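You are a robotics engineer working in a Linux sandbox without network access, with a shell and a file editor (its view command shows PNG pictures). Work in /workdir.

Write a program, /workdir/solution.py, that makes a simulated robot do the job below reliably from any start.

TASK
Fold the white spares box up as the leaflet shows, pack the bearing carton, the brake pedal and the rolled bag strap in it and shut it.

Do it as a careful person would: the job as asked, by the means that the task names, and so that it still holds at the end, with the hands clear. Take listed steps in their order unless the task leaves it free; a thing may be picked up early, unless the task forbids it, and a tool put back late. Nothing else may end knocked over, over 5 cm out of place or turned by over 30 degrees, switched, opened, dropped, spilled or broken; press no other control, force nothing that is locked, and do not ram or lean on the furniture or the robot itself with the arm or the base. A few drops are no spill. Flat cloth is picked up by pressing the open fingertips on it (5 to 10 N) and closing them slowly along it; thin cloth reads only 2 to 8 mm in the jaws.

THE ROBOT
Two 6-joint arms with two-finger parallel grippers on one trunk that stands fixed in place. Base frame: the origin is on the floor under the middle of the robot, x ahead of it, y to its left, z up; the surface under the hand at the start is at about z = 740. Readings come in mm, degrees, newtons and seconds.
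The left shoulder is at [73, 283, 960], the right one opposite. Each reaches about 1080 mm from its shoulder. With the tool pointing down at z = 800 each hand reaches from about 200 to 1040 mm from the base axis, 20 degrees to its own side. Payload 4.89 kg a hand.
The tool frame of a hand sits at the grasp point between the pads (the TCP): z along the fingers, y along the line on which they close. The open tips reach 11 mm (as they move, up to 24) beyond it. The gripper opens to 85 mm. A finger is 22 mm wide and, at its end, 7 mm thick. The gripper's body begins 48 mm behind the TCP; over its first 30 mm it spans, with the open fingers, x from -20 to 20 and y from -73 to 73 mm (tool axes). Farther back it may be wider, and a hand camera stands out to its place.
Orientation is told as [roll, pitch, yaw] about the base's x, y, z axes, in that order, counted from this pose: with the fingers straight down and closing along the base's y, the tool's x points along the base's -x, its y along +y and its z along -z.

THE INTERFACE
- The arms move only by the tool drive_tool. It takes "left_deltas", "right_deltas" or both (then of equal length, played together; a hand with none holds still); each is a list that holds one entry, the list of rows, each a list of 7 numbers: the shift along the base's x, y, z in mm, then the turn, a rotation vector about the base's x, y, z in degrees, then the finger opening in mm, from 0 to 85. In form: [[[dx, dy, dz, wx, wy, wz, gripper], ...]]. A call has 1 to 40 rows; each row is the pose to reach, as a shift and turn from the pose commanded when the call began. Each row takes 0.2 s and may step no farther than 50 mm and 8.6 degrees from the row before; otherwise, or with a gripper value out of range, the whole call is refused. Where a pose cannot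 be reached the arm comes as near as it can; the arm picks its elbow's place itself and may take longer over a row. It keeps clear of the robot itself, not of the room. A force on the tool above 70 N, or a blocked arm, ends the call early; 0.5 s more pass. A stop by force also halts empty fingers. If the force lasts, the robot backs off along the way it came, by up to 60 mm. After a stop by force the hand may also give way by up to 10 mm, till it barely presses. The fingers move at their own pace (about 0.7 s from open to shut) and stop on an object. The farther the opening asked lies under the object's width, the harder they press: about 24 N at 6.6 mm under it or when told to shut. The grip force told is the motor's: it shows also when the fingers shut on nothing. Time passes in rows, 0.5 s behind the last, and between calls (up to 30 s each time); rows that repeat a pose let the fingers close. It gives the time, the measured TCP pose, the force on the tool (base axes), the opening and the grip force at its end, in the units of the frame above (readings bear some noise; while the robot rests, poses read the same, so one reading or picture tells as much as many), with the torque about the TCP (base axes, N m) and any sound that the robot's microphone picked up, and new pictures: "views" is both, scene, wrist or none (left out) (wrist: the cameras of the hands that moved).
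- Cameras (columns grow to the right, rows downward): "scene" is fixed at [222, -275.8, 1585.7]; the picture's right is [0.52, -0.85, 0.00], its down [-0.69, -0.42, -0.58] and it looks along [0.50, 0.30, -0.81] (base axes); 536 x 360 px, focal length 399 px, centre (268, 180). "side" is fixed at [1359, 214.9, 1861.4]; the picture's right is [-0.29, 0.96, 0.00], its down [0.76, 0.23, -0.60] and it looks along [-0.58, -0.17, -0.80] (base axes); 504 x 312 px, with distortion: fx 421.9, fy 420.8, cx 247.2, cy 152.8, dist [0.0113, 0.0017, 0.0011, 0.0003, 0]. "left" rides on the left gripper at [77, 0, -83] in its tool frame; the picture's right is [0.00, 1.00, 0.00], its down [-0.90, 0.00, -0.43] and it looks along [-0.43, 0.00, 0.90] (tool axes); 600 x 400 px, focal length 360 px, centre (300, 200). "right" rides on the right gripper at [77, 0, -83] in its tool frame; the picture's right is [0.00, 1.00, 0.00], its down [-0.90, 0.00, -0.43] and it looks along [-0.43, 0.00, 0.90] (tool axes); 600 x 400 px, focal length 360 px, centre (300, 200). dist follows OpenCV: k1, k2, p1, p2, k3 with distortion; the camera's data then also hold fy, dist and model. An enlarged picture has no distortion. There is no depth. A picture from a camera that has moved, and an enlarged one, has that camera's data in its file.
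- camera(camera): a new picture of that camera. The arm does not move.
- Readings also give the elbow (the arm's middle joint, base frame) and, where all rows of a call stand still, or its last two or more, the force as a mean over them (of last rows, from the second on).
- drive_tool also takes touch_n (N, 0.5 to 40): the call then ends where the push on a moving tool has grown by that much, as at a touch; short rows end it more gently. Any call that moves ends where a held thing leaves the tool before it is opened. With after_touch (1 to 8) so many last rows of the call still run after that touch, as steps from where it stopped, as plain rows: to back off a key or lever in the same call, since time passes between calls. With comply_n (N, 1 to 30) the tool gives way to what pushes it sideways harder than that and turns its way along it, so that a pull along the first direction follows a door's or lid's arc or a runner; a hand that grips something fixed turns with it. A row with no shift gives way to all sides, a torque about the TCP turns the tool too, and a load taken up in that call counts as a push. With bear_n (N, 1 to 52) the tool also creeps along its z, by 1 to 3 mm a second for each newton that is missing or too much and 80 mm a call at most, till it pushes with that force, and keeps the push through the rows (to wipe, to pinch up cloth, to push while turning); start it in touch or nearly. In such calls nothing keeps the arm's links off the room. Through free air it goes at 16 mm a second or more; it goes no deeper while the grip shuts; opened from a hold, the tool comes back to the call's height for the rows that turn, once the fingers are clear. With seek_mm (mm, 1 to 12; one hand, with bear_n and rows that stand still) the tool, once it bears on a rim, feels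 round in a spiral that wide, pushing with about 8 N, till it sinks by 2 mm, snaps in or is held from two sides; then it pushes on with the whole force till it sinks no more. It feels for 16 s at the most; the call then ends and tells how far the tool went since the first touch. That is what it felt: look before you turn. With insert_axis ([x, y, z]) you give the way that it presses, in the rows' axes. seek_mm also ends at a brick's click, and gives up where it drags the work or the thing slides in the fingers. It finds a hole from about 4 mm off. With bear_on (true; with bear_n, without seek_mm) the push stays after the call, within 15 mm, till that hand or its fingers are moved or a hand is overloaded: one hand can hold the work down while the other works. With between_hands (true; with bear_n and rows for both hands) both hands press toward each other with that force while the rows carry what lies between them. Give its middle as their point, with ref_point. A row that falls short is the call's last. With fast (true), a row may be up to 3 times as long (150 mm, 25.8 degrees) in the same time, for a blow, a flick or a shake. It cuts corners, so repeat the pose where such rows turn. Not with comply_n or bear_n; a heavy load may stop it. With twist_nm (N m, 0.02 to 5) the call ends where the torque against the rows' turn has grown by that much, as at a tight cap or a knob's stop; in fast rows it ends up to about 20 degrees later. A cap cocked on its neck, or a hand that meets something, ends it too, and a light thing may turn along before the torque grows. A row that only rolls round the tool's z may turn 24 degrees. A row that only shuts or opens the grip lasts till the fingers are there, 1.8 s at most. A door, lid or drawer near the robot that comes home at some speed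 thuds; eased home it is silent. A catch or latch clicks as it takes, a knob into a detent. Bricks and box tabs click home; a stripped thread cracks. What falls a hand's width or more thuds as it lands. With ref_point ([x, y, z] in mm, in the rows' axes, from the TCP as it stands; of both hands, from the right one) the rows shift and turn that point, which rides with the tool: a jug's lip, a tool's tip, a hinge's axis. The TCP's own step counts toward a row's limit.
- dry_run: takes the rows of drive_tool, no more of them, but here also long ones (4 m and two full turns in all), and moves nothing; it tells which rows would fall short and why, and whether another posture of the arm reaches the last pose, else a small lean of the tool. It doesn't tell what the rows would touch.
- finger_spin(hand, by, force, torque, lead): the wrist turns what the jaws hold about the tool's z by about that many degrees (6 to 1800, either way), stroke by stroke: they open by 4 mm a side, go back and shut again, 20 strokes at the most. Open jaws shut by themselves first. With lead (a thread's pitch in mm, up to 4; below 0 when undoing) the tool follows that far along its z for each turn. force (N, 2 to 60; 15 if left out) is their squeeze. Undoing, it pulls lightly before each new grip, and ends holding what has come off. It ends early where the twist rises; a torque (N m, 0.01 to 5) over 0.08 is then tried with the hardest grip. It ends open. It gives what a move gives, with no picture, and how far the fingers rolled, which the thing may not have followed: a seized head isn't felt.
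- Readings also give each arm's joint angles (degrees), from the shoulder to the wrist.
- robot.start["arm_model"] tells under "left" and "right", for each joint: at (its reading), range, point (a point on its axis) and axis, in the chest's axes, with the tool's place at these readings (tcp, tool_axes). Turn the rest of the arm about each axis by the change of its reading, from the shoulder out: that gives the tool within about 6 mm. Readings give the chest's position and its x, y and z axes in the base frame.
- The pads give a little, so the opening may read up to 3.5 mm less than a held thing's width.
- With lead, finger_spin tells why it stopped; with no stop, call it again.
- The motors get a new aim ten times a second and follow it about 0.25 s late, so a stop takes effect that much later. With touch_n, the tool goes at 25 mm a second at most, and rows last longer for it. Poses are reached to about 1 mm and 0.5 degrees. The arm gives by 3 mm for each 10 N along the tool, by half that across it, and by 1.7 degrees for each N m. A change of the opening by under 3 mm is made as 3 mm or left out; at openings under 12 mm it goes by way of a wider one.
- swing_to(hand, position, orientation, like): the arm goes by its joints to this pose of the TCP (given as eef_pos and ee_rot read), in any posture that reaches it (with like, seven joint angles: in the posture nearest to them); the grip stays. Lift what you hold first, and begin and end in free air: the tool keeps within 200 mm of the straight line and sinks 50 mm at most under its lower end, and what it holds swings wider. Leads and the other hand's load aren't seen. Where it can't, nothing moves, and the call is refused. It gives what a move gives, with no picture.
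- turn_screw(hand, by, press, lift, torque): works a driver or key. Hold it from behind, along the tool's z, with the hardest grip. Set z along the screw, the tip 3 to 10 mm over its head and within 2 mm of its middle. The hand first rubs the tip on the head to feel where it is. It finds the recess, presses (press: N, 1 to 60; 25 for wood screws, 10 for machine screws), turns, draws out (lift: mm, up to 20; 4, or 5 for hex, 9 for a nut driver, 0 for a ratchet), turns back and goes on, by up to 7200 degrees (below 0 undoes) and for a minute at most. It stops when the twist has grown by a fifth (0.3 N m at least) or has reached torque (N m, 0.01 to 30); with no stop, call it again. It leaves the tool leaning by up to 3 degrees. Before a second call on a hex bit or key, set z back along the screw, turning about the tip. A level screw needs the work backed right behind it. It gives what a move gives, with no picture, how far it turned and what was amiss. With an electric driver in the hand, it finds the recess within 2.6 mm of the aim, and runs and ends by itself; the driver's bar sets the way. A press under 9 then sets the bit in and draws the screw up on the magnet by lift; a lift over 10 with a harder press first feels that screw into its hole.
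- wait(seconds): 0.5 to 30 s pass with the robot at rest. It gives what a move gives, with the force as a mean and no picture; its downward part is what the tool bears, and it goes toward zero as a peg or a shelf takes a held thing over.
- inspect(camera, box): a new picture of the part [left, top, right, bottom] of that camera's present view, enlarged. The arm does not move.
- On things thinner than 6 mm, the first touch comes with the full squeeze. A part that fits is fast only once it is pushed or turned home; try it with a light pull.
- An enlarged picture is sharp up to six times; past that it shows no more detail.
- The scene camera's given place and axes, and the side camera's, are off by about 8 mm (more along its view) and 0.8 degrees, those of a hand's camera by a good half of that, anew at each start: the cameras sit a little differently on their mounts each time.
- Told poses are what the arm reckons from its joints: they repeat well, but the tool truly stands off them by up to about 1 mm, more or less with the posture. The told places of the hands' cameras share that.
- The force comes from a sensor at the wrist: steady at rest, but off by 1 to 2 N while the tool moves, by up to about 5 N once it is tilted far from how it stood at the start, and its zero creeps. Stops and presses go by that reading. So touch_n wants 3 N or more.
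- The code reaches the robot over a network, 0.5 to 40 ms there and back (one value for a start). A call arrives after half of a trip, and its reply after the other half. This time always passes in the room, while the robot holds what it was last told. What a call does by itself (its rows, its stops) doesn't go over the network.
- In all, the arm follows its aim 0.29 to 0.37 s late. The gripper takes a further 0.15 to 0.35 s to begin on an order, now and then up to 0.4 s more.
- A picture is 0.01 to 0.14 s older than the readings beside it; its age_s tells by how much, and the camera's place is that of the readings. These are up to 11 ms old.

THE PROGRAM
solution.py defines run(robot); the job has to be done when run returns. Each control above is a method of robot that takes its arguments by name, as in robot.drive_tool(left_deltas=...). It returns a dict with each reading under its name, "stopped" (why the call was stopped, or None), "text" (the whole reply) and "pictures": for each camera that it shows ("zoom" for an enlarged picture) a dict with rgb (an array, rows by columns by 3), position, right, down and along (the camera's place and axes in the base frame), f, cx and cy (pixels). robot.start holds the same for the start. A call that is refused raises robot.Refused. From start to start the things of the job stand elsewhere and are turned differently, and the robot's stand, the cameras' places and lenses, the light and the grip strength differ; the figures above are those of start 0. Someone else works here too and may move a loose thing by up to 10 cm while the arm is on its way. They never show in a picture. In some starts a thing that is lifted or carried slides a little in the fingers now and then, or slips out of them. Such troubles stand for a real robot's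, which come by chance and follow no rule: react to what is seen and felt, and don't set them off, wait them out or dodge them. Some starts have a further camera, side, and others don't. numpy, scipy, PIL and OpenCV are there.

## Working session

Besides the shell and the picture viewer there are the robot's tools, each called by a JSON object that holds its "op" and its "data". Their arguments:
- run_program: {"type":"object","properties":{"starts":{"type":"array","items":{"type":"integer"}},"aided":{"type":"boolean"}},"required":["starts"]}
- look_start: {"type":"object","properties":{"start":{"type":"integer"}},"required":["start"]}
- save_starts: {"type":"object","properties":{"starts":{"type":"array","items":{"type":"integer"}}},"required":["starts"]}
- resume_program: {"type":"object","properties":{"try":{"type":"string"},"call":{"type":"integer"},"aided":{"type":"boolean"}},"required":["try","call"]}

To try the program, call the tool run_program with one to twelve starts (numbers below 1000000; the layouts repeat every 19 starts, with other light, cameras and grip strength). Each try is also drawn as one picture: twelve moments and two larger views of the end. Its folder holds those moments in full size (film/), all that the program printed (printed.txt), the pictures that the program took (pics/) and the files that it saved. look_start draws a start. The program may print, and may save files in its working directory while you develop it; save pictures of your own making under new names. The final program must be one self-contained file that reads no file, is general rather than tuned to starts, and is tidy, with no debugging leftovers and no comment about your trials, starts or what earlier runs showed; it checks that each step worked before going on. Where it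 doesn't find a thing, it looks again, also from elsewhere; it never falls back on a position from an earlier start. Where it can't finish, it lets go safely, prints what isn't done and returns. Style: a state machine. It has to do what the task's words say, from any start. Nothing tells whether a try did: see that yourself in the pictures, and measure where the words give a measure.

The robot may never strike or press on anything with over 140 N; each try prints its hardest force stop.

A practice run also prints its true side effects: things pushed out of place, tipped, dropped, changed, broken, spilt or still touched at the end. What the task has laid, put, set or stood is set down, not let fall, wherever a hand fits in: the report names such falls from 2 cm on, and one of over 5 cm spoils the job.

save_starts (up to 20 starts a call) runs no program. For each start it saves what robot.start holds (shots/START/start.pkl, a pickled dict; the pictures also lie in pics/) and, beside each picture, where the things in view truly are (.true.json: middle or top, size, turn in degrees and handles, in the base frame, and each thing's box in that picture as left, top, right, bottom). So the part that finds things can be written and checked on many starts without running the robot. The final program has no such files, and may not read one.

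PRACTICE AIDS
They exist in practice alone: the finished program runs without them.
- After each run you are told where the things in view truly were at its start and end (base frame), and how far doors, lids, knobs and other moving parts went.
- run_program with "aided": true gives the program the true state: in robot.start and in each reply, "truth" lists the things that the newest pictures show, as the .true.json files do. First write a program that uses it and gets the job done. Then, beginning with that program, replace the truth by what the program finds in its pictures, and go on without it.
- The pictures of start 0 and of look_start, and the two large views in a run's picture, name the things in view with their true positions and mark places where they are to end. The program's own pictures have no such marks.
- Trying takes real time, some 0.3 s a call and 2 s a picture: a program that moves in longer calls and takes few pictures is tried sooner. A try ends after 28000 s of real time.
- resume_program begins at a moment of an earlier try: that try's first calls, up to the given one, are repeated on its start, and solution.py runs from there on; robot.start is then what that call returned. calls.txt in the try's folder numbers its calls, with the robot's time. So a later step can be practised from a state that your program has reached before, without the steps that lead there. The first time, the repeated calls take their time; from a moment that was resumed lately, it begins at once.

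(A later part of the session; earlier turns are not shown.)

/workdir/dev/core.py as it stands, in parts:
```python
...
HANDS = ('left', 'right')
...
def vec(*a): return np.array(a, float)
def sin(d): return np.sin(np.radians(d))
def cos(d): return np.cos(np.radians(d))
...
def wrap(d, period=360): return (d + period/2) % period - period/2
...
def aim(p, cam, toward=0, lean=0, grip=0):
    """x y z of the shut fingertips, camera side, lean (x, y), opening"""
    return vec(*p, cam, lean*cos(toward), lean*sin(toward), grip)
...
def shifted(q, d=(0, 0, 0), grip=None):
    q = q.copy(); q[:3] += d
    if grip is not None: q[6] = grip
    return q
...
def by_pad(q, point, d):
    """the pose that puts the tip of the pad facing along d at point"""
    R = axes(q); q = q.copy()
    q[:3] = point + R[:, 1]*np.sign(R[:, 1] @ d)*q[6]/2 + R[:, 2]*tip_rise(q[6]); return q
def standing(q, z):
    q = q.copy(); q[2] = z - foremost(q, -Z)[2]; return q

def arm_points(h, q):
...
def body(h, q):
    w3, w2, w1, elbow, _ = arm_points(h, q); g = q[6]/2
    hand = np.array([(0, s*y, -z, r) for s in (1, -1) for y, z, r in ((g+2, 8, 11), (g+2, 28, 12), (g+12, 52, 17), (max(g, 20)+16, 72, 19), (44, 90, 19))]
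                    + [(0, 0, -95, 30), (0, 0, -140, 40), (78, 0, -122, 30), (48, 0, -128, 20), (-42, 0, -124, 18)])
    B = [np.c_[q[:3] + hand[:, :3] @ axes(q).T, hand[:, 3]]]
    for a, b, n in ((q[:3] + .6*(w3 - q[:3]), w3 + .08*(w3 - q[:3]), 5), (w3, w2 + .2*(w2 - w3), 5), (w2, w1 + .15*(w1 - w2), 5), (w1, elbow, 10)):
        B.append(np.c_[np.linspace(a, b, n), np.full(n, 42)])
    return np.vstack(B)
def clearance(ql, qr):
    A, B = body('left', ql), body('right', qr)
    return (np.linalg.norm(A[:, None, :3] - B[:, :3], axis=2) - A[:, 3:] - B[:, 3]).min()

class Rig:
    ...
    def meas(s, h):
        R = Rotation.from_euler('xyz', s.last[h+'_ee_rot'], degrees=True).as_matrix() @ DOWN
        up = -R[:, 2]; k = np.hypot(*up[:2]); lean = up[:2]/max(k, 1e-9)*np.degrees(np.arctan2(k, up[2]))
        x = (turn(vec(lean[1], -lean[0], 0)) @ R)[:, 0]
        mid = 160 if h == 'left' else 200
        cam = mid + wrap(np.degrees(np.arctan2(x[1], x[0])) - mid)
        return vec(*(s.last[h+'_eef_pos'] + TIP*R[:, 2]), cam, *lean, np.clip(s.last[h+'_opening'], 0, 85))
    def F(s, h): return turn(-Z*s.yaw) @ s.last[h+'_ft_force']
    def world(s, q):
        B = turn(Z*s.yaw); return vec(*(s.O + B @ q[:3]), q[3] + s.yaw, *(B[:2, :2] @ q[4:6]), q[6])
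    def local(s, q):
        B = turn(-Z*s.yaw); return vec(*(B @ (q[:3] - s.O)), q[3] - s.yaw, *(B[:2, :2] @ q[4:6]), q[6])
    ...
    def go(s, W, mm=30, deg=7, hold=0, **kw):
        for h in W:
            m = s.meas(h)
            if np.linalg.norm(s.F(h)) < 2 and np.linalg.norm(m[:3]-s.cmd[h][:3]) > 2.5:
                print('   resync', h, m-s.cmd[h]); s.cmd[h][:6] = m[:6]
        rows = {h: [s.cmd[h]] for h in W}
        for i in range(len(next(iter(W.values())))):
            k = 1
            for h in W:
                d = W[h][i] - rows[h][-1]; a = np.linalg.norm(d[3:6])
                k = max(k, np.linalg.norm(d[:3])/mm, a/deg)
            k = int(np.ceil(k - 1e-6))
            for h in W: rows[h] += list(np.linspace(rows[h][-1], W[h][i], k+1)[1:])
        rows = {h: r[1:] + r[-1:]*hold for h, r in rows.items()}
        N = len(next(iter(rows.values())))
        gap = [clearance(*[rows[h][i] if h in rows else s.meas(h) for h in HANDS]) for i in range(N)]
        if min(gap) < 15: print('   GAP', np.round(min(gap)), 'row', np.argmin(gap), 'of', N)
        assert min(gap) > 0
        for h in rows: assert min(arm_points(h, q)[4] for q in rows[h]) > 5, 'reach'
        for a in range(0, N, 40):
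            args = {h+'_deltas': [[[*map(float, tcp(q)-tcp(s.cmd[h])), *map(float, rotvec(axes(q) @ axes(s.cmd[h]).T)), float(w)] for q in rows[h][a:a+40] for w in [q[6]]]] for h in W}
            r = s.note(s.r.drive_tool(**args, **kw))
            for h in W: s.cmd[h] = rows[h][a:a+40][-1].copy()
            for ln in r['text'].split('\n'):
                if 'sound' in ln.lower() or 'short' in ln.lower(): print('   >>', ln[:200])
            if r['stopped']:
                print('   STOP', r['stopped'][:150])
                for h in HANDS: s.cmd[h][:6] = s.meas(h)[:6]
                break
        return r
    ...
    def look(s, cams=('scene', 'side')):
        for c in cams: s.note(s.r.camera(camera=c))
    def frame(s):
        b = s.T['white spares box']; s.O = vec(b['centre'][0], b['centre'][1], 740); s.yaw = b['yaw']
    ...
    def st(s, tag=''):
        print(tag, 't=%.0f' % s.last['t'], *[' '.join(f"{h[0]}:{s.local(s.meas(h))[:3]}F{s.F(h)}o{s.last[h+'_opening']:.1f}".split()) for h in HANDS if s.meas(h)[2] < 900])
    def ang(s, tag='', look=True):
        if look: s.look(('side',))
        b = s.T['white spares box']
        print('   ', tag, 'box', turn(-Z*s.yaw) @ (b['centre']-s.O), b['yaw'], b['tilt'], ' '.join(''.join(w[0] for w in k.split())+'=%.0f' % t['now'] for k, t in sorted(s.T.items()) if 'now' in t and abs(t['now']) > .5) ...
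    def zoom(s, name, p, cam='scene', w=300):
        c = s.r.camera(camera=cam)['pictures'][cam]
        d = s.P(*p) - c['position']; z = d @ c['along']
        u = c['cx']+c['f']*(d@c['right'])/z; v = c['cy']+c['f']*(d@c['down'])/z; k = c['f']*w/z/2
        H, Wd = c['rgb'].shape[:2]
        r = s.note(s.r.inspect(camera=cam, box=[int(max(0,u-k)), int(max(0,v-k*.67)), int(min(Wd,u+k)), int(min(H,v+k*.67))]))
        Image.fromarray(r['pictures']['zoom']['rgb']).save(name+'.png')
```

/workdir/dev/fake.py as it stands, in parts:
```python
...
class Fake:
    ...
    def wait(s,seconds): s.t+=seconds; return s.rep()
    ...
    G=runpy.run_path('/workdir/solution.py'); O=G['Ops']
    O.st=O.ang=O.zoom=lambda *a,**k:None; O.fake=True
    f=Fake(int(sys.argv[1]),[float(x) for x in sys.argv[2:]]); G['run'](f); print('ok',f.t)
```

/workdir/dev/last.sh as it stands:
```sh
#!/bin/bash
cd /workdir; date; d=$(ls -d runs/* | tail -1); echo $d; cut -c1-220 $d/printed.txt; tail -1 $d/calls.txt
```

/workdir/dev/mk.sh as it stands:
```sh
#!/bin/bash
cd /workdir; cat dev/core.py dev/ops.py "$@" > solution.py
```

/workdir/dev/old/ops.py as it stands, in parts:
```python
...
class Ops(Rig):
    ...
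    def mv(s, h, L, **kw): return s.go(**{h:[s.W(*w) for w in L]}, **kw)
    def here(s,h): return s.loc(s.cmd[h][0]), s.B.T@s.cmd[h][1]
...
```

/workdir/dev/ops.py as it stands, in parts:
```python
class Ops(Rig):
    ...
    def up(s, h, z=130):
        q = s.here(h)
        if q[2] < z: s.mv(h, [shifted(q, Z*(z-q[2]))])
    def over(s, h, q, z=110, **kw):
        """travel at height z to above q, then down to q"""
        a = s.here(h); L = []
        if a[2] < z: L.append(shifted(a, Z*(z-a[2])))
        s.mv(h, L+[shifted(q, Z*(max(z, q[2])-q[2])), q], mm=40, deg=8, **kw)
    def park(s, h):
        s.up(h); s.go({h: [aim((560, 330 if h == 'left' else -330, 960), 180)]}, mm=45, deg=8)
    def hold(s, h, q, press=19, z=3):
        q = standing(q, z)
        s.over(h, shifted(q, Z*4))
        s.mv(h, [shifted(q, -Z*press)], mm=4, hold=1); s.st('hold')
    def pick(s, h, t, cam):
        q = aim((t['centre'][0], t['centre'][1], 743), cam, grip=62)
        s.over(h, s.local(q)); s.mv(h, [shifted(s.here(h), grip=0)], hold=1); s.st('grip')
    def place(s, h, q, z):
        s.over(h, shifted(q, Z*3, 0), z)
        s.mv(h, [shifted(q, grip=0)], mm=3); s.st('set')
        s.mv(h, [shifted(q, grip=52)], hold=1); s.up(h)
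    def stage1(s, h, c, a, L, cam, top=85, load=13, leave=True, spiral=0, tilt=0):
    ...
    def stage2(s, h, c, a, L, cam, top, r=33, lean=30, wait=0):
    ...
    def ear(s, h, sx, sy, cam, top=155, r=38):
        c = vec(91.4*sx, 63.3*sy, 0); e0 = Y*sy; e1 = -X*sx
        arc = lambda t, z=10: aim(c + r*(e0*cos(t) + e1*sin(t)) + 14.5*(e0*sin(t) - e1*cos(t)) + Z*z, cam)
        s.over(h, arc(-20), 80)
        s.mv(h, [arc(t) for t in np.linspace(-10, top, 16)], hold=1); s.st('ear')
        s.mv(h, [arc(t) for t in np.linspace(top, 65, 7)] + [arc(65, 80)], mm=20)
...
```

{"op": "resume_program", "data": {"try": "021_start1", "call": 106, "aided": true}}

```text
start 1: the program ran to its end; ended at 377 s after 29 calls; force stops 0; side effects: none; picture: runs/022_start1/film.png
truly, at the start (base frame, mm): white spares box middle [728.0, 69.0, 741.0], turned -124.0 degrees; bearing carton middle [509.0, -62.0, 749.0], turned -163.0 degrees; white spares box inside top [730.0, 68.0, 743.0], turned -124.0 degrees; brake pedal middle [621.0, -195.0, 748.0], turned 21.0 degrees; rolled bag strap middle [897.0, 262.0, 749.0], turned 11.0 degrees; white spares box left front ear middle [715.0, 215.0, 741.0], turned to -0.0 degrees (shut 90.0, open 0.0); white spares box right back ear middle [739.0, -75.0, 741.0], turned to 0.0 degrees (shut 90.0, open 0.0); white spares box right side middle [665.0, -26.0, 741.0], turned to 0.0 degrees (shut 90.0, open 0.0); white spares box right front ear middle [589.0, 25.0, 741.0], turned to -0.0 degrees (shut 90.0, open 0.0); white spares box inner wall middle [611.0, 147.0, 741.0], turned to 0.0 degrees (shut 90.0, open 0.0); white spares box right lid wing middle [817.0, -115.0, 741.0], turned to 0.0 degrees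 (shut 90.0, open 0.0); white spares box wall top middle [633.0, 133.0, 741.0], turned to -0.0 degrees (shut 90.0, open 0.0); white spares box left side middle [792.0, 164.0, 741.0], turned to 0.0 degrees (shut 90.0, open 0.0); white spares box front wall middle [654.0, 119.0, 741.0], turned to -0.0 degrees (shut 90.0, open 0.0); white spares box back wall middle [803.0, 20.0, 741.0], turned to -0.0 degrees (shut 90.0, open 0.0); white spares box lid middle [873.0, -27.0, 741.0], turned to -0.0 degrees (shut 90.0, open 0.0)
truly, at the end (base frame, mm): white spares box middle [621.0, 13.0, 741.0], turned -81.0 degrees; bearing carton middle [700.0, -265.0, 749.0], turned -135.0 degrees; white spares box inside top [623.0, 13.0, 743.0], turned -81.0 degrees; brake pedal middle [765.0, -309.0, 748.0], turned 45.0 degrees; rolled bag strap middle [897.0, 262.0, 749.0], turned 11.0 degrees; white spares box left side middle [607.0, 106.0, 764.0], turned to 83.0 degrees (shut 90.0, open 0.0); white spares box left front ear middle [545.0, 68.0, 767.0], turned to 81.9 degrees (shut 90.0, open 0.0); white spares box right side middle [635.0, -81.0, 764.0], turned to 83.0 degrees (shut 90.0, open 0.0); white spares box left back ear middle [678.0, 91.0, 767.0], turned to 79.4 degrees (shut 90.0, open 0.0); white spares box right front ear middle [565.0, -63.0, 767.0], turned to 81.9 degrees (shut 90.0, open 0.0); white spares box inner wall middle [545.0, 1.0, 799.0], turned to 35.1 degrees (shut 90.0, open 0.0); white spares box left lid wing middle [780.0, 142.0, 742.0], turned to 0.0 degrees (shut 90.0, open 0.0); white spares box right back ear middle [699.0, -46.0, 767.0], turned to 77.9 degrees (shut 90.0, open 0.0); white spares box wall top middle [529.0, -1.0, 780.0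], turned to 47.8 degrees (shut 90.0, open 0.0); white spares box front wall middle [542.0, 1.0, 759.0], turned to 51.9 degrees (shut 90.0, open 0.0); white spares box back wall middle [710.0, 26.0, 742.0], turned to 0.0 degrees (shut 90.0, open 0.0)
truly, parts that move: white spares box left front ear turns from 90 (shut) to 0 (open) degrees: -0 at the start, -0 to 113.1 on the way, 81.9 at the end; white spares box right back ear turns from 90 (shut) to 0 (open) degrees: 0 at the start, 0 to 78.1 on the way, 77.9 at the end; white spares box right side turns from 90 (shut) to 0 (open) degrees: 0 at the start, 0 to 92 on the way, 83 at the end; white spares box right front ear turns from 90 (shut) to 0 (open) degrees: -0 at the start, -0 to 113.2 on the way, 81.9 at the end; white spares box inner wall turns from 90 (shut) to 0 (open) degrees: 0 at the start, -1 to 53.7 on the way, 35.1 at the end; white spares box right lid wing turns from 90 (shut) to 0 (open) degrees: 0 at the start, 0 to 0 on the way, 0 at the end; white spares box wall top turns from 90 (shut) to 0 (open) degrees: -0 at the start, -0 to 86.9 on the way, 47.8 at the end; white spares box left side turns from 90 (shut) to 0 (open) degrees: 0 at the start, 0 to 92 on the way, 83 at the end
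open t=350 l:[ 0.4 27.7 6.7]F[ -6.7 -10.6 45.5]o0.0 r:[ -0.1 -124.1 39.2]F[ 0.4 -1.6 -1.2]o39.7
     box [0. 0. 1.] -81.0 0 fw=48 iw=1 lbe=80 lfe=77 ls=78 rbe=78 rfe=78 rs=78 wt=21
100 t=353 l:[ 0.5 27.8 6.7]F[-6.3 -9.6 45.2]o0.0 r:[ 0.1 -67.5 52.8]F[ 0.2 -3.2 -0.8]o39.7
     box [0.2 1.  1. ] -81.0 0 fw=91 iw=2 lbe=80 lfe=95 ls=76 rbe=78 rfe=95 rs=77 wt=26
60 t=355 l:[ 0.6 27.9 6.7]F[-5.8 -9. 44.7]o0.0 r:[ -0.2 -55.5 44.9]F[-0.5 -3.1 3.6]o40.0
     box [0.2 1.  1. ] -81.0 0 fw=94 iw=7 lbe=80 lfe=107 ls=77 rbe=78 rfe=106 rs=77 wt=42
80 t=356 l:[ 0.6 28. 6.6]F[-6. -8.7 44.1]o0.0 r:[ -0.4 -53.6 39.1]F[ 1.8 -2.3 9.6]o40.8
     box [0.2 1.  1. ] -81.0 0 fw=94 iw=11 lbe=80 lfe=111 ls=80 rbe=78 rfe=111 rs=80 wt=58
90/20 t=358 l:[ 0.6 28.1 6.6]F[-6. -8.3 44. ]o0.0 r:[ -0.3 -53.7 38.1]F[ 3.2 -1.5 14.7]o36.5
     box [0.2 1.  1. ] -81.0 0 fw=92 iw=12 lbe=79 lfe=113 ls=84 rbe=78 rfe=113 rs=84 wt=70
90/45 t=359 l:[ 0.7 28.2 6.6]F[-7.3 -8.1 43.7]o0.0 r:[ -0. -54.4 37.6]F[ 3.6 -6.1 23.2]o29.2
     box [0.2 1.  1. ] -81.0 0 fw=90 iw=13 lbe=79 lfe=111 ls=92 rbe=78 rfe=112 rs=92 wt=87
90/70 t=362 l:[ 0.7 28.2 6.6]F[-6.7 -6.7 42.8]o0.0 r:[ -0.3 -53.9 40.9]F[ 6.6 -4.6 46.9]o24.8
     box [0.2 1.  1. ] -81.0 0 fw=90 iw=15 lbe=79 lfe=110 ls=92 rbe=78 rfe=111 rs=92 wt=86
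shut t=364 l:[ 0.7 28.3 6.6]F[-6.6 -6. 42.8]o0.0 r:[ -0.2 -54.1 42.1]F[ 6.9 0.9 60.2]o24.0
     box [0.2 1.  1. ] -81.0 0 fw=90 iw=20 lbe=79 lfe=109 ls=92 rbe=78 rfe=109 rs=92 wt=84
open t=365 l:[ 0.7 28.4 6.6]F[-7.3 -8.4 44.8]o0.0 r:[ -0.6 -51.2 26.8]F[ 0.9 8.4 27.1]o45.1
     box [0.2 1.  1. ] -81.0 0 fw=85 iw=54 lbe=79 lfe=97 ls=92 rbe=78 rfe=98 rs=92 wt=71
   STOP stopped in row 3 (right hand): the held thing left the tool; the commanded pose is now the measured one
     box [0.3 2.  1. ] -81.0 0 fw=52 iw=35 lbe=79 lfe=82 ls=83 rbe=78 rfe=82 rs=83 wt=48
```

```bash
cd /workdir && dev/last.sh | head -14
```

```text
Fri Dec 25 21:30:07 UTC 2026
runs/022_start1
open t=350 l:[ 0.4 27.7 6.7]F[ -6.7 -10.6 45.5]o0.0 r:[ -0.1 -124.1 39.2]F[ 0.4 -1.6 -1.2]o39.7
     box [0. 0. 1.] -81.0 0 fw=48 iw=1 lbe=80 lfe=77 ls=78 rbe=78 rfe=78 rs=78 wt=21
100 t=353 l:[ 0.5 27.8 6.7]F[-6.3 -9.6 45.2]o0.0 r:[ 0.1 -67.5 52.8]F[ 0.2 -3.2 -0.8]o39.7
     box [0.2 1.  1. ] -81.0 0 fw=91 iw=2 lbe=80 lfe=95 ls=76 rbe=78 rfe=95 rs=77 wt=26
60 t=355 l:[ 0.6 27.9 6.7]F[-5.8 -9. 44.7]o0.0 r:[ -0.2 -55.5 44.9]F[-0.5 -3.1 3.6]o40.0
     box [0.2 1.  1. ] -81.0 0 fw=94 iw=7 lbe=80 lfe=107 ls=77 rbe=78 rfe=106 rs=77 wt=42
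80 t=356 l:[ 0.6 28. 6.6]F[-6. -8.7 44.1]o0.0 r:[ -0.4 -53.6 39.1]F[ 1.8 -2.3 9.6]o40.8
     box [0.2 1.  1. ] -81.0 0 fw=94 iw=11 lbe=80 lfe=111 ls=80 rbe=78 rfe=111 rs=80 wt=58
90/20 t=358 l:[ 0.6 28.1 6.6]F[-6. -8.3 44. ]o0.0 r:[ -0.3 -53.7 38.1]F[ 3.2 -1.5 14.7]o36.5
     box [0.2 1.  1. ] -81.0 0 fw=92 iw=12 lbe=79 lfe=113 ls=84 rbe=78 rfe=113 rs=84 wt=70
90/45 t=359 l:[ 0.7 28.2 6.6]F[-7.3 -8.1 43.7]o0.0 r:[ -0. -54.4 37.6]F[ 3.6 -6.1 23.2]o29.2
     box [0.2 1.  1. ] -81.0 0 fw=90 iw=13 lbe=79 lfe=111 ls=92 rbe=78 rfe=112 rs=92 wt=87
```

```bash
cd /workdir
cat >> dev/ops.py <<'E'
    def steer(s, h, sx, cam, O, yaw):
        q = aim((91.4*sx, 0, 14), cam, grip=44)
        s.over(h, q, 80); q = shifted(q, grip=0); s.mv(h, [q], hold=2); s.st('handle')
        O0, y0, P = s.O.copy(), s.yaw, []
        for t in np.linspace(0, 1, 21)[1:]:
            s.O = O0 + t*(vec(*O, 740) - O0); s.yaw = y0 + t*(yaw - y0); P.append(s.world(q))
        s.go({h: P}, mm=15, deg=4); s.st('steered')
        s.mv(h, [shifted(q, grip=44)], hold=2); s.up(h, 80); s.ang()
    def front(s):
        s.over('right', aim((40, -230, 80), 360), 80)
        s.hold('left', aim((0, -77, 0), 90, 90, 25), press=19)
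        s.stage1('right', vec(0, -111.7, 0), -90, 50.3, 360, top=65, tilt=20)
        s.over('right', aim((0, -185, 70), 360, -90, 45, 36), 70)
        s.over('left', aim((0, 35, 40), 90, 90, 25), 40); s.ang(); s.frame()
        s.mv('left', [standing(aim((0, 35, 0), 90, 90, 25), 6), standing(aim((0, 35, 0), 90, 90, 25), -14)], mm=6, hold=1)
        H = vec(0, -66.6, 1.5)
        def scoop(t, r, lean): return by_pad(aim((0, 0, 0), 360, -90, lean, 36), H + r*vec(0, -cos(t), sin(t)), Y)
        s.mv('right', [standing(scoop(0, 110, 45), 20), standing(scoop(0, 110, 45), 1), standing(scoop(0, 86, 45), 1)], mm=8)
        s.mv('right', [scoop(t, 83-t/8, 45-max(0, t-30)*.3) for t in np.arange(10, 111, 10)], mm=6); s.st('raised'); s.ang()
        s.wait(5)
        def push(t, r): return by_pad(aim((0, 0, 0), 360, -90, 50, 40), H + r*vec(0, -cos(t), sin(t)), -Y)
        def vee(wt, iw, r, za):
            e = lambda t: vec(0, sin(t), cos(t)); t = wt + iw
            B = H + 45.1*Z + 6.6*e(wt) + r*e(t) + 1.5*e(t - 90); A = vec(0, -68.1, za); d = B - A
            return by_pad(aim((0, 0, 0), 360, -90, np.degrees(np.arctan2(d[2], d[1])), np.linalg.norm(d)), B, -Y)
        s.mv('right', [scoop(80, 73, 30), scoop(60, 76, 35), scoop(45, 85, 40), scoop(45, 125, 45), push(35, 125), push(40, 95), push(50, 70)], mm=12)
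        s.mv('right', [push(t, 68) for t in (60, 70, 80, 90, 100)], mm=6); s.st('100'); s.ang()
        s.mv('right', [vee(60, 5, 20, 28), vee(80, 10, 22, 21)], mm=4); s.st('80'); s.ang()
        s.mv('right', [vee(90, 20, 24, 20)], mm=3); s.st('90/20'); s.ang()
        s.mv('right', [vee(90, 45, 27, 20)], mm=2, deg=3); s.st('90/45'); s.ang()
        s.mv('right', [vee(90, 70, 31, 16)], mm=2, deg=3); s.st('90/70'); s.ang()
        s.mv('right', [aim((0, -63.3, 12), 360, grip=0)], mm=2, deg=3, hold=4); s.st('shut'); s.ang()
        s.mv('right', [aim((0, -58, 12), 360, grip=36)], hold=3); s.st('open'); s.ang()
E
sed -i 's/s.over(h, arc(-20), 80)/s.over(h, arc(-45), 80)/; s/np.linspace(-10, top, 16)/np.linspace(-35, top, 18)/' dev/ops.py
cat > dev/e4.py <<'E'
def run(robot):
    s = Ops(robot); s.frame()
    s.pick('right', s.T['brake pedal'], 201)
    s.place('right', s.local(aim((765, -310, 743), 225)), 40)
    s.pick('right', s.T['bearing carton'], 197)
    s.place('right', s.local(aim((700, -265, 743), 225)), 40)
    s.over('right', aim((160, 0, 100), 270))
    s.hold('left', aim((-40, 0, 0), 270, -110, 20))
    s.stage1('right', vec(91.4, 0, 0), 0, 45.3, 270)
    s.stage2('right', vec(91.4, 0, 0), 0, 45.3, 270, 165, r=35, wait=30)
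    s.park('left'); s.ang(); s.frame()
    s.steer('right', 1, 270, (570, 0), -55); s.look(); s.frame()
    s.hold('right', aim((25, 0, 0), 360, 0, 20))
    s.stage1('left', vec(-91.4, 0, 0), 180, 45.3, 270)
    s.stage2('left', vec(-91.4, 0, 0), 180, 45.3, 270, 165, r=35, wait=30); s.ang(); s.wait(10); s.ang()
    s.ear('left', -1, 1, 180); s.ear('left', -1, -1, 180)
    s.over('right', aim((160, 0, 100), 360)); s.look(); s.ang(); s.frame()
    s.hold('left', aim((-25, 0, 0), 180, 180, 20))
    s.ear('right', 1, 1, 360); s.ear('right', 1, -1, 360); s.ang()
    s.front()
    s.park('right'); s.park('left'); s.ang()
    s.zoom('c', (0, -30, 20), 'side', 280)
E
dev/mk.sh dev/e4.py && python dev/fake.py 1
```

```text
   GAP 11.0 row 15 of 17
   GAP 11.0 row 0 of 8
   GAP 12.0 row 18 of 19
   GAP 11.0 row 5 of 7
   GAP -14.0 row 2 of 6Traceback (most recent call last):
  File "/workdir/dev/fake.py", line 28, in <module>
    f=Fake(int(sys.argv[1]),[float(x) for x in sys.argv[2:]]); G['run'](f); print('ok',f.t)
                                                               ~~~~~~~~^^^
  File "/workdir/solution.py", line 263, in run
    s.front()
    ~~~~~~~^^
  File "/workdir/solution.py", line 222, in front
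    s.stage1('right', vec(0, -111.7, 0), -90, 50.3, 360, top=65, tilt=20)
    ~~~~~~~~^^^^^^^^^^^^^^^^^^^^^^^^^^^^^^^^^^^^^^^^^^^^^^^^^^^^^^^^^^^^^
  File "/workdir/solution.py", line 167, in stage1
    s.over(h, shifted(at(L+6, 0), Z*4))
    ~~~~~~^^^^^^^^^^^^^^^^^^^^^^^^^^^^^
  File "/workdir/solution.py", line 150, in over
    s.mv(h, L+[shifted(q, Z*(max(z, q[2])-q[2])), q], mm=40, deg=8, **kw)
    ~~~~^^^^^^^^^^^^^^^^^^^^^^^^^^^^^^^^^^^^^^^^^^^^^^^^^^^^^^^^^^^^^^^^^
  File "/workdir/solution.py", line 120, in mv
    def mv(s, h, L, **kw): return s.go({h: [s.world(q) for q in L]}, **kw)
                                  ~~~~^^^^^^^^^^^^^^^^^^^^^^^^^^^^^^^^^^^^
  File "/workdir/solution.py", line 107, in go
    assert min(gap) > 0
           ^^^^^^^^^^^^
AssertionError
```

```bash
cd /workdir && cat > tmp/h.py <<'E'
exec(open('/workdir/dev/core.py').read())
class B: pass
s=B(); s.O=vec(570,0,740); s.yaw=-55
W=lambda q: Rig.world(s,q)
def best(h,p,work):
    R=[]
    for t in range(0,360,15):
        for l in (15,20,25,30):
            for c in (0,180,90,270):
                q=W(aim(p,t+c,t,l)); mid=160 if h=='left' else 200
                if abs(wrap(q[3]-mid))>150: continue
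                g=min(clearance(*((q,W(w)) if h=='left' else (W(w),q))) for w in work)
                R.append((round(g),t,l,c,round(arm_points(h,q)[4])))
    for l in (20,25,30):
        print(l, sorted([r for r in R if r[2]==l and r[3]==0])[::-1][:4], sorted([r for r in R if r[2]==l and r[3]])[::-1][:3])
best('left',(0,-77,3),[aim((0,-174,3),360),aim((0,-160,3),360),aim((0,-139,42),360,-90,20)])
best('left',(0,30,3),[aim((0,-63,12),360),aim((0,-29,74),360,-90,21,36)])
best('left',(-25,0,3),[aim((50,25,10),360),aim((50,-25,10),360)])
best('right',(25,0,3),[aim((-50,25,10),180),aim((-50,-25,10),180),aim((-56,0,12),270)])
E
python tmp/h.py
```

```text
20 [(18, 120, 20, 0, 313), (18, 105, 20, 0, 288), (18, 90, 20, 0, 262), (18, 75, 20, 0, 238)] [(2, 180, 20, 270, 374), (1, 165, 20, 270, 367), (0, 165, 20, 180, 367)]
25 [(29, 105, 25, 0, 287), (29, 90, 25, 0, 255), (29, 75, 25, 0, 225), (28, 120, 25, 0, 318)] [(2, 180, 25, 270, 392), (2, 165, 25, 270, 385), (1, 165, 25, 180, 385)]
30 [(38, 90, 30, 0, 247), (37, 105, 30, 0, 285), (37, 75, 30, 0, 212), (35, 120, 30, 0, 322)] [(7, 105, 30, 90, 285), (7, 90, 30, 270, 247), (7, 90, 30, 90, 247)]
20 [(18, 90, 20, 0, 222), (17, 135, 20, 0, 297), (17, 120, 20, 0, 273), (17, 105, 20, 0, 247)] [(9, 180, 20, 270, 345), (9, 165, 20, 270, 335), (7, 150, 20, 90, 318)]
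25 [(29, 105, 25, 0, 242), (29, 90, 25, 0, 212), (29, 75, 25, 0, 184), (27, 120, 25, 0, 274)] [(11, 180, 25, 270, 363), (11, 165, 25, 270, 351), (10, 150, 25, 90, 331)]
30 [(40, 105, 30, 0, 237), (40, 90, 30, 0, 200), (40, 75, 30, 0, 168), (38, 120, 30, 0, 275)] [(18, 105, 30, 90, 237), (18, 90, 30, 270, 200), (18, 90, 30, 90, 200)]
20 [(8, 180, 20, 0, 379), (7, 210, 20, 0, 379), (7, 195, 20, 0, 382), (7, 165, 20, 0, 370)] [(9, 180, 20, 270, 379), (9, 180, 20, 90, 379), (8, 195, 20, 270, 382)]
25 [(18, 180, 25, 0, 398), (15, 195, 25, 0, 401), (15, 165, 25, 0, 386), (13, 210, 25, 0, 396)] [(13, 225, 25, 270, 384), (13, 225, 25, 90, 384), (13, 210, 25, 270, 396)]
30 [(28, 180, 30, 0, 414), (25, 195, 30, 0, 417), (25, 165, 30, 0, 401), (21, 210, 30, 0, 411)] [(19, 180, 30, 270, 414), (19, 180, 30, 90, 414), (18, 195, 30, 270, 417)]
20 [(8, 0, 20, 0, 267), (7, 345, 20, 0, 292), (7, 330, 20, 0, 315), (7, 30, 20, 0, 218)] [(-5, 300, 20, 90, 349), (-5, 60, 20, 270, 183), (-8, 315, 20, 270, 335)]
25 [(18, 0, 25, 0, 264), (15, 345, 25, 0, 296), (15, 15, 25, 0, 232), (13, 330, 25, 0, 325)] [(-1, 285, 25, 90, 376), (-1, 75, 25, 270, 149), (-2, 315, 25, 270, 349)]
30 [(28, 0, 30, 0, 260), (25, 345, 30, 0, 298), (25, 15, 30, 0, 223), (21, 330, 30, 0, 333)] [(6, 345, 30, 270, 298), (6, 15, 30, 270, 223), (6, 15, 30, 90, 223)]
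```

```bash
cd /workdir && python - <<'E'
s=open('dev/ops.py').read()
s=s.replace('''    def hold(s, h, q, press=19, z=3):
        q = standing(q, z)
        s.over(h, shifted(q, Z*4))
        s.mv(h, [shifted(q, -Z*press)], mm=4, hold=1); s.st('hold')''','''    def hold(s, h, q, press=18, z=3, via=110):
        q = standing(q, z)
        s.over(h, shifted(q, Z*4), via); zero = s.F(h)
        s.mv(h, [shifted(q, -Z*press - vec(*q[4:6], 0)*.1)], mm=4, hold=1); f = s.F(h) - zero
        s.mv(h, [shifted(s.here(h), f*(1, 1, 0)/2.6)], hold=1); print('hold', f, s.F(h) - zero, s.local(s.meas(h))[:3] - q[:3])''')
s=s.replace("s.over(h, shifted(at(L+6, 0), Z*4))","s.over(h, shifted(at(L+6, 0), Z*4), 40)")
s=s.replace('''        s.over('right', aim((40, -230, 80), 360), 80)
        s.hold('left', aim((0, -77, 0), 90, 90, 25), press=19)''','''        s.over('right', aim((40, -260, 70), 360), 70)
        s.hold('left', aim((0, -77, 0), 90, 90, 28), via=70)''')
s=s.replace('''        s.over('left', aim((0, 35, 40), 90, 90, 25), 40); s.ang(); s.frame()
        s.mv('left', [standing(aim((0, 35, 0), 90, 90, 25), 6), standing(aim((0, 35, 0), 90, 90, 25), -14)], mm=6, hold=1)''','''        s.over('left', aim((0, 35, 40), 90, 90, 28), 40); s.ang(); s.frame()
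        s.hold('left', aim((0, 35, 0), 90, 90, 28), press=14, via=20)''')
open('dev/ops.py','w').write(s)
s=open('dev/e4.py').read()
s=s.replace("360, 0, 20","360, 0, 28").replace("180, 180, 20","180, 180, 28")
open('dev/e4.py','w').write(s)
E
dev/mk.sh dev/e4.py && python dev/fake.py 1 | grep -v hold
```

```text
   GAP 9.0 row 15 of 17
   GAP 9.0 row 0 of 8
   GAP 7.0 row 17 of 18
   GAP 4.0 row 5 of 7
   GAP 4.0 row 0 of 2
   GAP -15.0 row 2 of 4Traceback (most recent call last):
  File "/workdir/dev/fake.py", line 28, in <module>
    f=Fake(int(sys.argv[1]),[float(x) for x in sys.argv[2:]]); G['run'](f); print('ok',f.t)
                                                               ~~~~~~~~^^^
  File "/workdir/solution.py", line 264, in run
    s.front()
    ~~~~~~~^^
  File "/workdir/solution.py", line 223, in front
    s.stage1('right', vec(0, -111.7, 0), -90, 50.3, 360, top=65, tilt=20)
    ~~~~~~~~^^^^^^^^^^^^^^^^^^^^^^^^^^^^^^^^^^^^^^^^^^^^^^^^^^^^^^^^^^^^^
  File "/workdir/solution.py", line 168, in stage1
    s.over(h, shifted(at(L+6, 0), Z*4), 40)
    ~~~~~~^^^^^^^^^^^^^^^^^^^^^^^^^^^^^^^^^
  File "/workdir/solution.py", line 150, in over
    s.mv(h, L+[shifted(q, Z*(max(z, q[2])-q[2])), q], mm=40, deg=8, **kw)
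    ~~~~^^^^^^^^^^^^^^^^^^^^^^^^^^^^^^^^^^^^^^^^^^^^^^^^^^^^^^^^^^^^^^^^^
  File "/workdir/solution.py", line 120, in mv
    def mv(s, h, L, **kw): return s.go({h: [s.world(q) for q in L]}, **kw)
                                  ~~~~^^^^^^^^^^^^^^^^^^^^^^^^^^^^^^^^^^^^
  File "/workdir/solution.py", line 107, in go
    assert min(gap) > 0
           ^^^^^^^^^^^^
AssertionError
```

```bash
cd /workdir && python - <<'E'
s=open('dev/core.py').read()
s=s.replace('''        if min(gap) < 15: print('   GAP', np.round(min(gap)), 'row', np.argmin(gap), 'of', N)''','''        if min(gap) < 12:
            i = np.argmin(gap); Q = [rows[h][i] if h in rows else s.meas(h) for h in HANDS]; A, B = body('left', Q[0]), body('right', Q[1])
            D = np.linalg.norm(A[:, None, :3] - B[:, :3], axis=2) - A[:, 3:] - B[:, 3]
            print('   GAP', np.round(min(gap)), 'row', i, 'of', N, *np.unravel_index(D.argmin(), D.shape), *[s.local(q).round() for q in Q])''')
open('dev/core.py','w').write(s)
E
dev/mk.sh dev/e4.py && python dev/fake.py 1 2>&1| grep GAP
```

```text
   GAP 9.0 row 15 of 17 9 3 [-39.   2. -12. 270.  -7. -19.   0.] [ 64.  -0.  12. 270.   2.  -0.   0.]
   GAP 9.0 row 0 of 8 9 3 [-39.   2. -12. 270.  -7. -19.   0.] [ 64.  -0.  12. 270.   2.  -0.   0.]
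   GAP 7.0 row 17 of 18 35 19 [  0. -77.  11.  90.   0.  28.   0.] [  40. -260.   70.  360.   -0.   -0.    0.]
   GAP 4.0 row 5 of 7 35 19 [  0. -80. -11.  90.   0.  28.   0.] [  40. -260.   70.  360.   -0.   -0.    0.]
   GAP 4.0 row 0 of 2 35 19 [  0. -80. -11.  90.   0.  28.   0.] [  40. -260.   70.  360.   -0.   -0.    0.]
   GAP -15.0 row 2 of 4 33 19 [  0. -80. -11. 450.   0.  28.   0.] [  -0. -174.   40.  360.    0.    0.    0.]
```

```bash
cd /workdir && python - <<'E'
s=open('dev/fake.py').read()
s=s.replace("O.fake=True","O.fake=True; fr=O.frame; O.frame=lambda s: fr(s) if s.yaw==0 else None")
open('dev/fake.py','w').write(s)
E
dev/mk.sh dev/e4.py && python dev/fake.py 1 2>&1| grep -v hold
```

```text
   GAP 9.0 row 15 of 17 9 3 [-39.   2. -12. 270.  -7. -19.   0.] [ 64.  -0.  12. 270.   2.  -0.   0.]
   GAP 9.0 row 0 of 8 9 3 [-39.   2. -12. 270.  -7. -19.   0.] [ 64.  -0.  12. 270.   2.  -0.   0.]
ok 259.80000000000007
```

{"op": "run_program", "data": {"starts": [1], "aided": true}}

```text
start 1: the program ran to its end; ended at 285 s after 118 calls; force stops 0; side effects: none; picture: runs/023_start1/film.png
truly, at the start (base frame, mm): white spares box middle [728.0, 69.0, 741.0], turned -124.0 degrees; bearing carton middle [509.0, -62.0, 749.0], turned -163.0 degrees; white spares box inside top [730.0, 68.0, 743.0], turned -124.0 degrees; brake pedal middle [621.0, -195.0, 748.0], turned 21.0 degrees; rolled bag strap middle [897.0, 262.0, 749.0], turned 11.0 degrees; white spares box left front ear middle [715.0, 215.0, 741.0], turned to -0.0 degrees (shut 90.0, open 0.0); white spares box right back ear middle [739.0, -75.0, 741.0], turned to 0.0 degrees (shut 90.0, open 0.0); white spares box right side middle [665.0, -26.0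, 741.0], turned to 0.0 degrees (shut 90.0, open 0.0); white spares box right front ear middle [589.0, 25.0, 741.0], turned to -0.0 degrees (shut 90.0, open 0.0); white spares box inner wall middle [611.0, 147.0, 741.0], turned to 0.0 degrees (shut 90.0, open 0.0); white spares box right lid wing middle [817.0, -115.0, 741.0], turned to 0.0 degrees (shut 90.0, open 0.0); white spares box wall top middle [633.0, 133.0, 741.0], turned to -0.0 degrees (shut 90.0, open 0.0); white spares box left side middle [792.0, 164.0, 741.0], turned to 0.0 degrees (shut 90.0, open 0.0); white spares box front wall middle [654.0, 119.0, 741.0], turned to -0.0 degrees (shut 90.0, open 0.0); white spares box back wall middle [803.0, 20.0, 741.0], turned to -0.0 degrees (shut 90.0, open 0.0); white spares box lid middle [873.0, -27.0, 741.0], turned to -0.0 degrees (shut 90.0, open 0.0)
truly, at the end (base frame, mm): white spares box middle [566.0, 3.0, 741.0], turned -56.0 degrees; bearing carton middle [700.0, -265.0, 749.0], turned -134.0 degrees; white spares box inside top [568.0, 4.0, 743.0], turned -56.0 degrees; brake pedal middle [765.0, -310.0, 748.0], turned 45.0 degrees; rolled bag strap middle [897.0, 262.0, 749.0], turned 11.0 degrees; white spares box left lid wing middle [653.0, 188.0, 742.0], turned to 0.1 degrees (shut 90.0, open 0.0); white spares box left back ear middle [585.0, 96.0, 764.0], turned to 79.0 degrees (shut 90.0, open 0.0); white spares box right front ear middle [549.0, -86.0, 764.0], turned to 87.2 degrees (shut 90.0, open 0.0); white spares box left side middle [515.0, 78.0, 764.0], turned to 90.0 degrees (shut 90.0, open 0.0); white spares box right side middle [618.0, -73.0, 764.0], turned to 90.0 degrees (shut 90.0, open 0.0); white spares box inner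 wall middle [503.0, -41.0, 798.0], turned to 31.7 degrees (shut 90.0, open 0.0); white spares box wall top middle [489.0, -50.0, 780.0], turned to 54.1 degrees (shut 90.0, open 0.0); white spares box lid middle [709.0, 101.0, 742.0], turned to -0.1 degrees (shut 90.0, open 0.0); white spares box front wall middle [500.0, -43.0, 759.0], turned to 51.2 degrees (shut 90.0, open 0.0); white spares box lid flap middle [775.0, 146.0, 742.0], turned to -0.0 degrees (shut 90.0, open 0.0); white spares box back wall middle [640.0, 53.0, 742.0], turned to 0.1 degrees (shut 90.0, open 0.0)
truly, parts that move: white spares box left front ear turns from 90 (shut) to 0 (open) degrees: -0 at the start, -65.5 to 153.3 on the way, 87.2 at the end; white spares box right back ear turns from 90 (shut) to 0 (open) degrees: 0 at the start, -57.6 to 150.9 on the way, 81.1 at the end; white spares box right side turns from 90 (shut) to 0 (open) degrees: 0 at the start, 0 to 154.1 on the way, 90 at the end; white spares box right front ear turns from 90 (shut) to 0 (open) degrees: -0 at the start, -57.7 to 153.1 on the way, 87.2 at the end; white spares box inner wall turns from 90 (shut) to 0 (open) degrees: 0 at the start, -0.2 to 61.3 on the way, 31.7 at the end; white spares box right lid wing turns from 90 (shut) to 0 (open) degrees: 0 at the start, 0 to 0 on the way, 0 at the end; white spares box wall top turns from 90 (shut) to 0 (open) degrees: -0 at the start, -0.2 to 97.5 on the way, 54.1 at the end; white spares box left side turns from 90 (shut) to 0 (open) degrees: 0 at the start, 0 to 156.6 on the way, 90 at the end
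lfe=-37 ls=94 rbe=-32 rfe=-32 rs=90
ear t=174 l:[-61.8 34.9 9.6]F[ 0.3 1.4 -0.8]o0.0 r:[25.5 0.3 7.3]F[ 2.1 0.5 43.5]o0.0
ear t=184 l:[-62.1 -34.8 10.1]F[ 0.7 -0.5 -0.2]o0.0 r:[25.4 0.4 7.3]F[ 1.8 0.5 43.5]o0.0
     box [-0.3 -2.2  2. ] -55.0 0 lbe=79 lfe=79 ls=87 rbe=-32 rfe=-32 rs=90
hold [-12.4  -4.3  41.4] [-0.3  0.6 38.8] [ 0.4 -0.1  0.6]
ear t=202 l:[-24.6 -0.1 7.3]F[ 1. 0.4 40.2]o0.0 r:[61.8 35.2 10.7]F[-0.8 -0.1 0.4]o0.0
ear t=212 l:[-24.6 -0.1 7.3]F[ 1.3 0.1 40.3]o0.0 r:[ 61.8 -35.1 9.6]F[-0.6 -0.9 0.1]o0.0
     box [ 0.8 -0.6  1. ] -55.0 0 lbe=79 lfe=79 ls=87 rbe=81 rfe=79 rs=86
hold [-9.8  0.3 46.7] [ 0.5  1.  44.2] [ 1.   0.  -0.1]
r=45.3 t=228 l:[ 1. -76.9 6.6]F[ 0.7 2.3 44.3]o0.0 r:[ -0.2 -167.1 -1.1]F[ -1.1 -12.4 3.3]o0.0
lifted t=231 l:[ 0.9 -76.6 6.7]F[ 0.6 2.5 44.2]o0.0 r:[ 0. -139.7 40.6]F[ 1.2 -6. 2.4]o0.0
     box [-2.5 -1.9  2. ] -56.0 0 fw=1 lbe=79 lfe=79 ls=87 rbe=81 rfe=79 rs=86 wt=20
hold [-7.9 -1.  32.7] [-0.8  0.6 31.6] [-0.  -0.2  0.5]
raised t=249 l:[-0. 34.9 7.2]F[-1.2 1.6 32.9]o0.0 r:[ 0.1 -25.2 73.3]F[ 0.4 -1.6 3. ]o35.9
     box [0.6 0.8 1. ] -56.0 0 fw=84 iw=10 lbe=79 lfe=89 ls=84 rbe=81 rfe=89 rs=84 wt=51
100 t=263 l:[ 0.1 34.8 7.2]F[-1.5 1.3 32.9]o0.0 r:[ 0.1 -66.5 52. ]F[ 0.5 -2.4 -0.6]o38.9
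     box [0.6 0.8 1. ] -56.0 0 fw=89 iw=2 lbe=79 lfe=91 ls=83 rbe=81 rfe=91 rs=83 wt=32
80 t=265 l:[ 0.1 34.8 7.1]F[-0.9 1.9 32.2]o0.0 r:[ -0.4 -53.9 37.9]F[-1.2 -6.4 8.5]o42.4
     box [0.6 0.8 1. ] -56.0 0 fw=92 iw=16 lbe=79 lfe=102 ls=84 rbe=81 rfe=100 rs=84 wt=61
90/20 t=266 l:[-0. 34.9 7.1]F[-0.6 1.6 32.1]o0.0 r:[ -0.4 -51.2 37.4]F[ 0.3 -5. 17.8]o38.3
     box [0.6 0.8 1. ] -56.0 0 fw=91 iw=39 lbe=79 lfe=101 ls=84 rbe=81 rfe=99 rs=84 wt=57
90/45 t=268 l:[ 0. 34.9 7.2]F[-1.1 1.2 32.5]o0.0 r:[ -0. -52.9 25.4]F[0.4 0.4 4. ]o29.7
     box [0.6 0.8 1. ] -56.0 0 fw=90 iw=47 lbe=79 lfe=93 ls=89 rbe=81 rfe=93 rs=89 wt=84
90/70 t=270 l:[ 0. 35. 7.1]F[-0.9 1.6 32.6]o0.0 r:[ -0. -58.2 20.1]F[-0.2 -2.6 9.1]o19.2
     box [0.6 0.8 1. ] -56.0 0 fw=89 iw=60 lbe=79 lfe=90 ls=90 rbe=81 rfe=90 rs=90 wt=98
shut t=272 l:[-0. 34.9 7.1]F[-0.9 1.8 32.5]o0.0 r:[ -0. -58.5 20.3]F[ 0.2 4.4 17.8]o19.2
     box [0.6 0.8 1. ] -56.0 0 fw=89 iw=61 lbe=79 lfe=90 ls=90 rbe=81 rfe=90 rs=90 wt=97
open t=273 l:[ 0.1 34.8 7.2]F[-1.2 1.4 33.1]o0.0 r:[ 0.1 -58. 12.3]F[-1.2 0.5 2.8]o36.5
     box [0.6 0.8 1. ] -56.0 0 fw=88 iw=54 lbe=79 lfe=90 ls=90 rbe=81 rfe=90 rs=90 wt=96
     box [-1.4 -0.3  1. ] -56.0 0 fw=51 iw=32 lbe=79 lfe=87 ls=90 rbe=81 rfe=87 rs=90 wt=54
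```

```bash
cd /workdir && dev/last.sh | cut -c1-170 | head -48
```

```text
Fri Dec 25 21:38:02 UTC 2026
runs/023_start1
grip t=4 r:[278.8 58.7 3.2]F[0.2 0. 0. ]o36.5
set t=7 r:[293.4 242.9 3.2]F[0. 0. 0.9]o36.5
grip t=15 r:[ 231.2 -108.4 2.8]F[ 0.1 0.4 -0.2]o40.0
set t=18 r:[292.5 163.5 3.2]F[ 0.5 0.1 -0.3]o40.0
hold [  1.5 -10.1  33.8] [ 0.2  0.  31.7] [ 0.3  0.9 -0.2]
r=38.4 t=35 l:[-39.7 0.9 6. ]F[-0.4 0.9 31.7]o0.0 r:[140.2 -0.6 -0.1]F[15.1 -0.8 4. ]o0.0
lifted t=39 l:[-40. 0.8 5.9]F[ 0.3 0.7 32. ]o0.0 r:[103.8 -0.5 41.1]F[ 3.1 -0.5 1.4]o0.0
   GAP 5.0 row 15 of 17 9 4 [-40.   1.   6. 270.  -7. -20.   0.] [ 64.  -0.  12. 270.   2.  -0.   0.]
over t=46 l:[-40. 0.9 6. ]F[-1.3 1.7 31.5]o0.0 r:[66.3 -0.3 19.9]F[13.9 -1.3 15. ]o0.0
     box [-0.6  0.8  1. ] -124.0 0 rbe=-25 rfe=-25 rs=146
   GAP 6.0 row 0 of 8 9 4 [-40.   1.   6. 270.  -7. -20.   0.] [ 64.  -0.  12. 270.   2.  -0.   0.]
     box [-0.8 -0.6  2. ] -124.0 0 rbe=-32 rfe=-32 rs=92
handle t=89 r:[91.3 -0.4 14.4]F[ 0.5 -0. 0. ]o2.7
steered t=94 r:[91. -0. 14.7]F[ 0.6 -0.2 1. ]o2.7
     box [-0.5  2.8  2. ] -55.0 0 rbe=-32 rfe=-32 rs=90
hold [  1.9 -11.   44.2] [ 1.   0.4 42.2] [0.  0.4 0.6]
r=38.8 t=110 l:[-141.7 -0.5 -0.7]F[-13. 0.6 2. ]o0.0 r:[25.1 0.4 7.3]F[ 2.4 0.6 43.3]o0.0
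lifted t=114 l:[-103.5 -0.6 41.6]F[-3.8 -1. 1.8]o0.0 r:[25.3 0.4 7.3]F[ 2. 1.3 43.3]o0.0
over t=121 l:[-67.2 -0.2 19.3]F[-13.8 -2.2 16.9]o0.0 r:[25.4 0.4 7.3]F[ 2.4 2. 42.5]o0.0
     box [ 0.8 -0.6  1. ] -55.0 0 lbe=-28 lfe=-29 ls=148 rbe=-32 rfe=-32 rs=90
     box [ 0.8 -0.6  1. ] -55.0 0 lbe=-37 lfe=-37 ls=94 rbe=-32 rfe=-32 rs=90
     box [ 0.8 -0.6  1. ] -55.0 0 lbe=-37 lfe=-37 ls=94 rbe=-32 rfe=-32 rs=90
ear t=174 l:[-61.8 34.9 9.6]F[ 0.3 1.4 -0.8]o0.0 r:[25.5 0.3 7.3]F[ 2.1 0.5 43.5]o0.0
ear t=184 l:[-62.1 -34.8 10.1]F[ 0.7 -0.5 -0.2]o0.0 r:[25.4 0.4 7.3]F[ 1.8 0.5 43.5]o0.0
     box [-0.3 -2.2  2. ] -55.0 0 lbe=79 lfe=79 ls=87 rbe=-32 rfe=-32 rs=90
hold [-12.4  -4.3  41.4] [-0.3  0.6 38.8] [ 0.4 -0.1  0.6]
ear t=202 l:[-24.6 -0.1 7.3]F[ 1. 0.4 40.2]o0.0 r:[61.8 35.2 10.7]F[-0.8 -0.1 0.4]o0.0
ear t=212 l:[-24.6 -0.1 7.3]F[ 1.3 0.1 40.3]o0.0 r:[ 61.8 -35.1 9.6]F[-0.6 -0.9 0.1]o0.0
     box [ 0.8 -0.6  1. ] -55.0 0 lbe=79 lfe=79 ls=87 rbe=81 rfe=79 rs=86
hold [-9.8  0.3 46.7] [ 0.5  1.  44.2] [ 1.   0.  -0.1]
r=45.3 t=228 l:[ 1. -76.9 6.6]F[ 0.7 2.3 44.3]o0.0 r:[ -0.2 -167.1 -1.1]F[ -1.1 -12.4 3.3]o0.0
lifted t=231 l:[ 0.9 -76.6 6.7]F[ 0.6 2.5 44.2]o0.0 r:[ 0. -139.7 40.6]F[ 1.2 -6. 2.4]o0.0
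     box [-2.5 -1.9  2. ] -56.0 0 fw=1 lbe=79 lfe=79 ls=87 rbe=81 rfe=79 rs=86 wt=20
hold [-7.9 -1.  32.7] [-0.8  0.6 31.6] [-0.  -0.2  0.5]
raised t=249 l:[-0. 34.9 7.2]F[-1.2 1.6 32.9]o0.0 r:[ 0.1 -25.2 73.3]F[ 0.4 -1.6 3. ]o35.9
     box [0.6 0.8 1. ] -56.0 0 fw=84 iw=10 lbe=79 lfe=89 ls=84 rbe=81 rfe=89 rs=84 wt=51
100 t=263 l:[ 0.1 34.8 7.2]F[-1.5 1.3 32.9]o0.0 r:[ 0.1 -66.5 52. ]F[ 0.5 -2.4 -0.6]o38.9
     box [0.6 0.8 1. ] -56.0 0 fw=89 iw=2 lbe=79 lfe=91 ls=83 rbe=81 rfe=91 rs=83 wt=32
80 t=265 l:[ 0.1 34.8 7.1]F[-0.9 1.9 32.2]o0.0 r:[ -0.4 -53.9 37.9]F[-1.2 -6.4 8.5]o42.4
     box [0.6 0.8 1. ] -56.0 0 fw=92 iw=16 lbe=79 lfe=102 ls=84 rbe=81 rfe=100 rs=84 wt=61
90/20 t=266 l:[-0. 34.9 7.1]F[-0.6 1.6 32.1]o0.0 r:[ -0.4 -51.2 37.4]F[ 0.3 -5. 17.8]o38.3
     box [0.6 0.8 1. ] -56.0 0 fw=91 iw=39 lbe=79 lfe=101 ls=84 rbe=81 rfe=99 rs=84 wt=57
90/45 t=268 l:[ 0. 34.9 7.2]F[-1.1 1.2 32.5]o0.0 r:[ -0. -52.9 25.4]F[0.4 0.4 4. ]o29.7
     box [0.6 0.8 1. ] -56.0 0 fw=90 iw=47 lbe=79 lfe=93 ls=89 rbe=81 rfe=93 rs=89 wt=84
90/70 t=270 l:[ 0. 35. 7.1]F[-0.9 1.6 32.6]o0.0 r:[ -0. -58.2 20.1]F[-0.2 -2.6 9.1]o19.2
     box [0.6 0.8 1. ] -56.0 0 fw=89 iw=60 lbe=79 lfe=90 ls=90 rbe=81 rfe=90 rs=90 wt=98
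```

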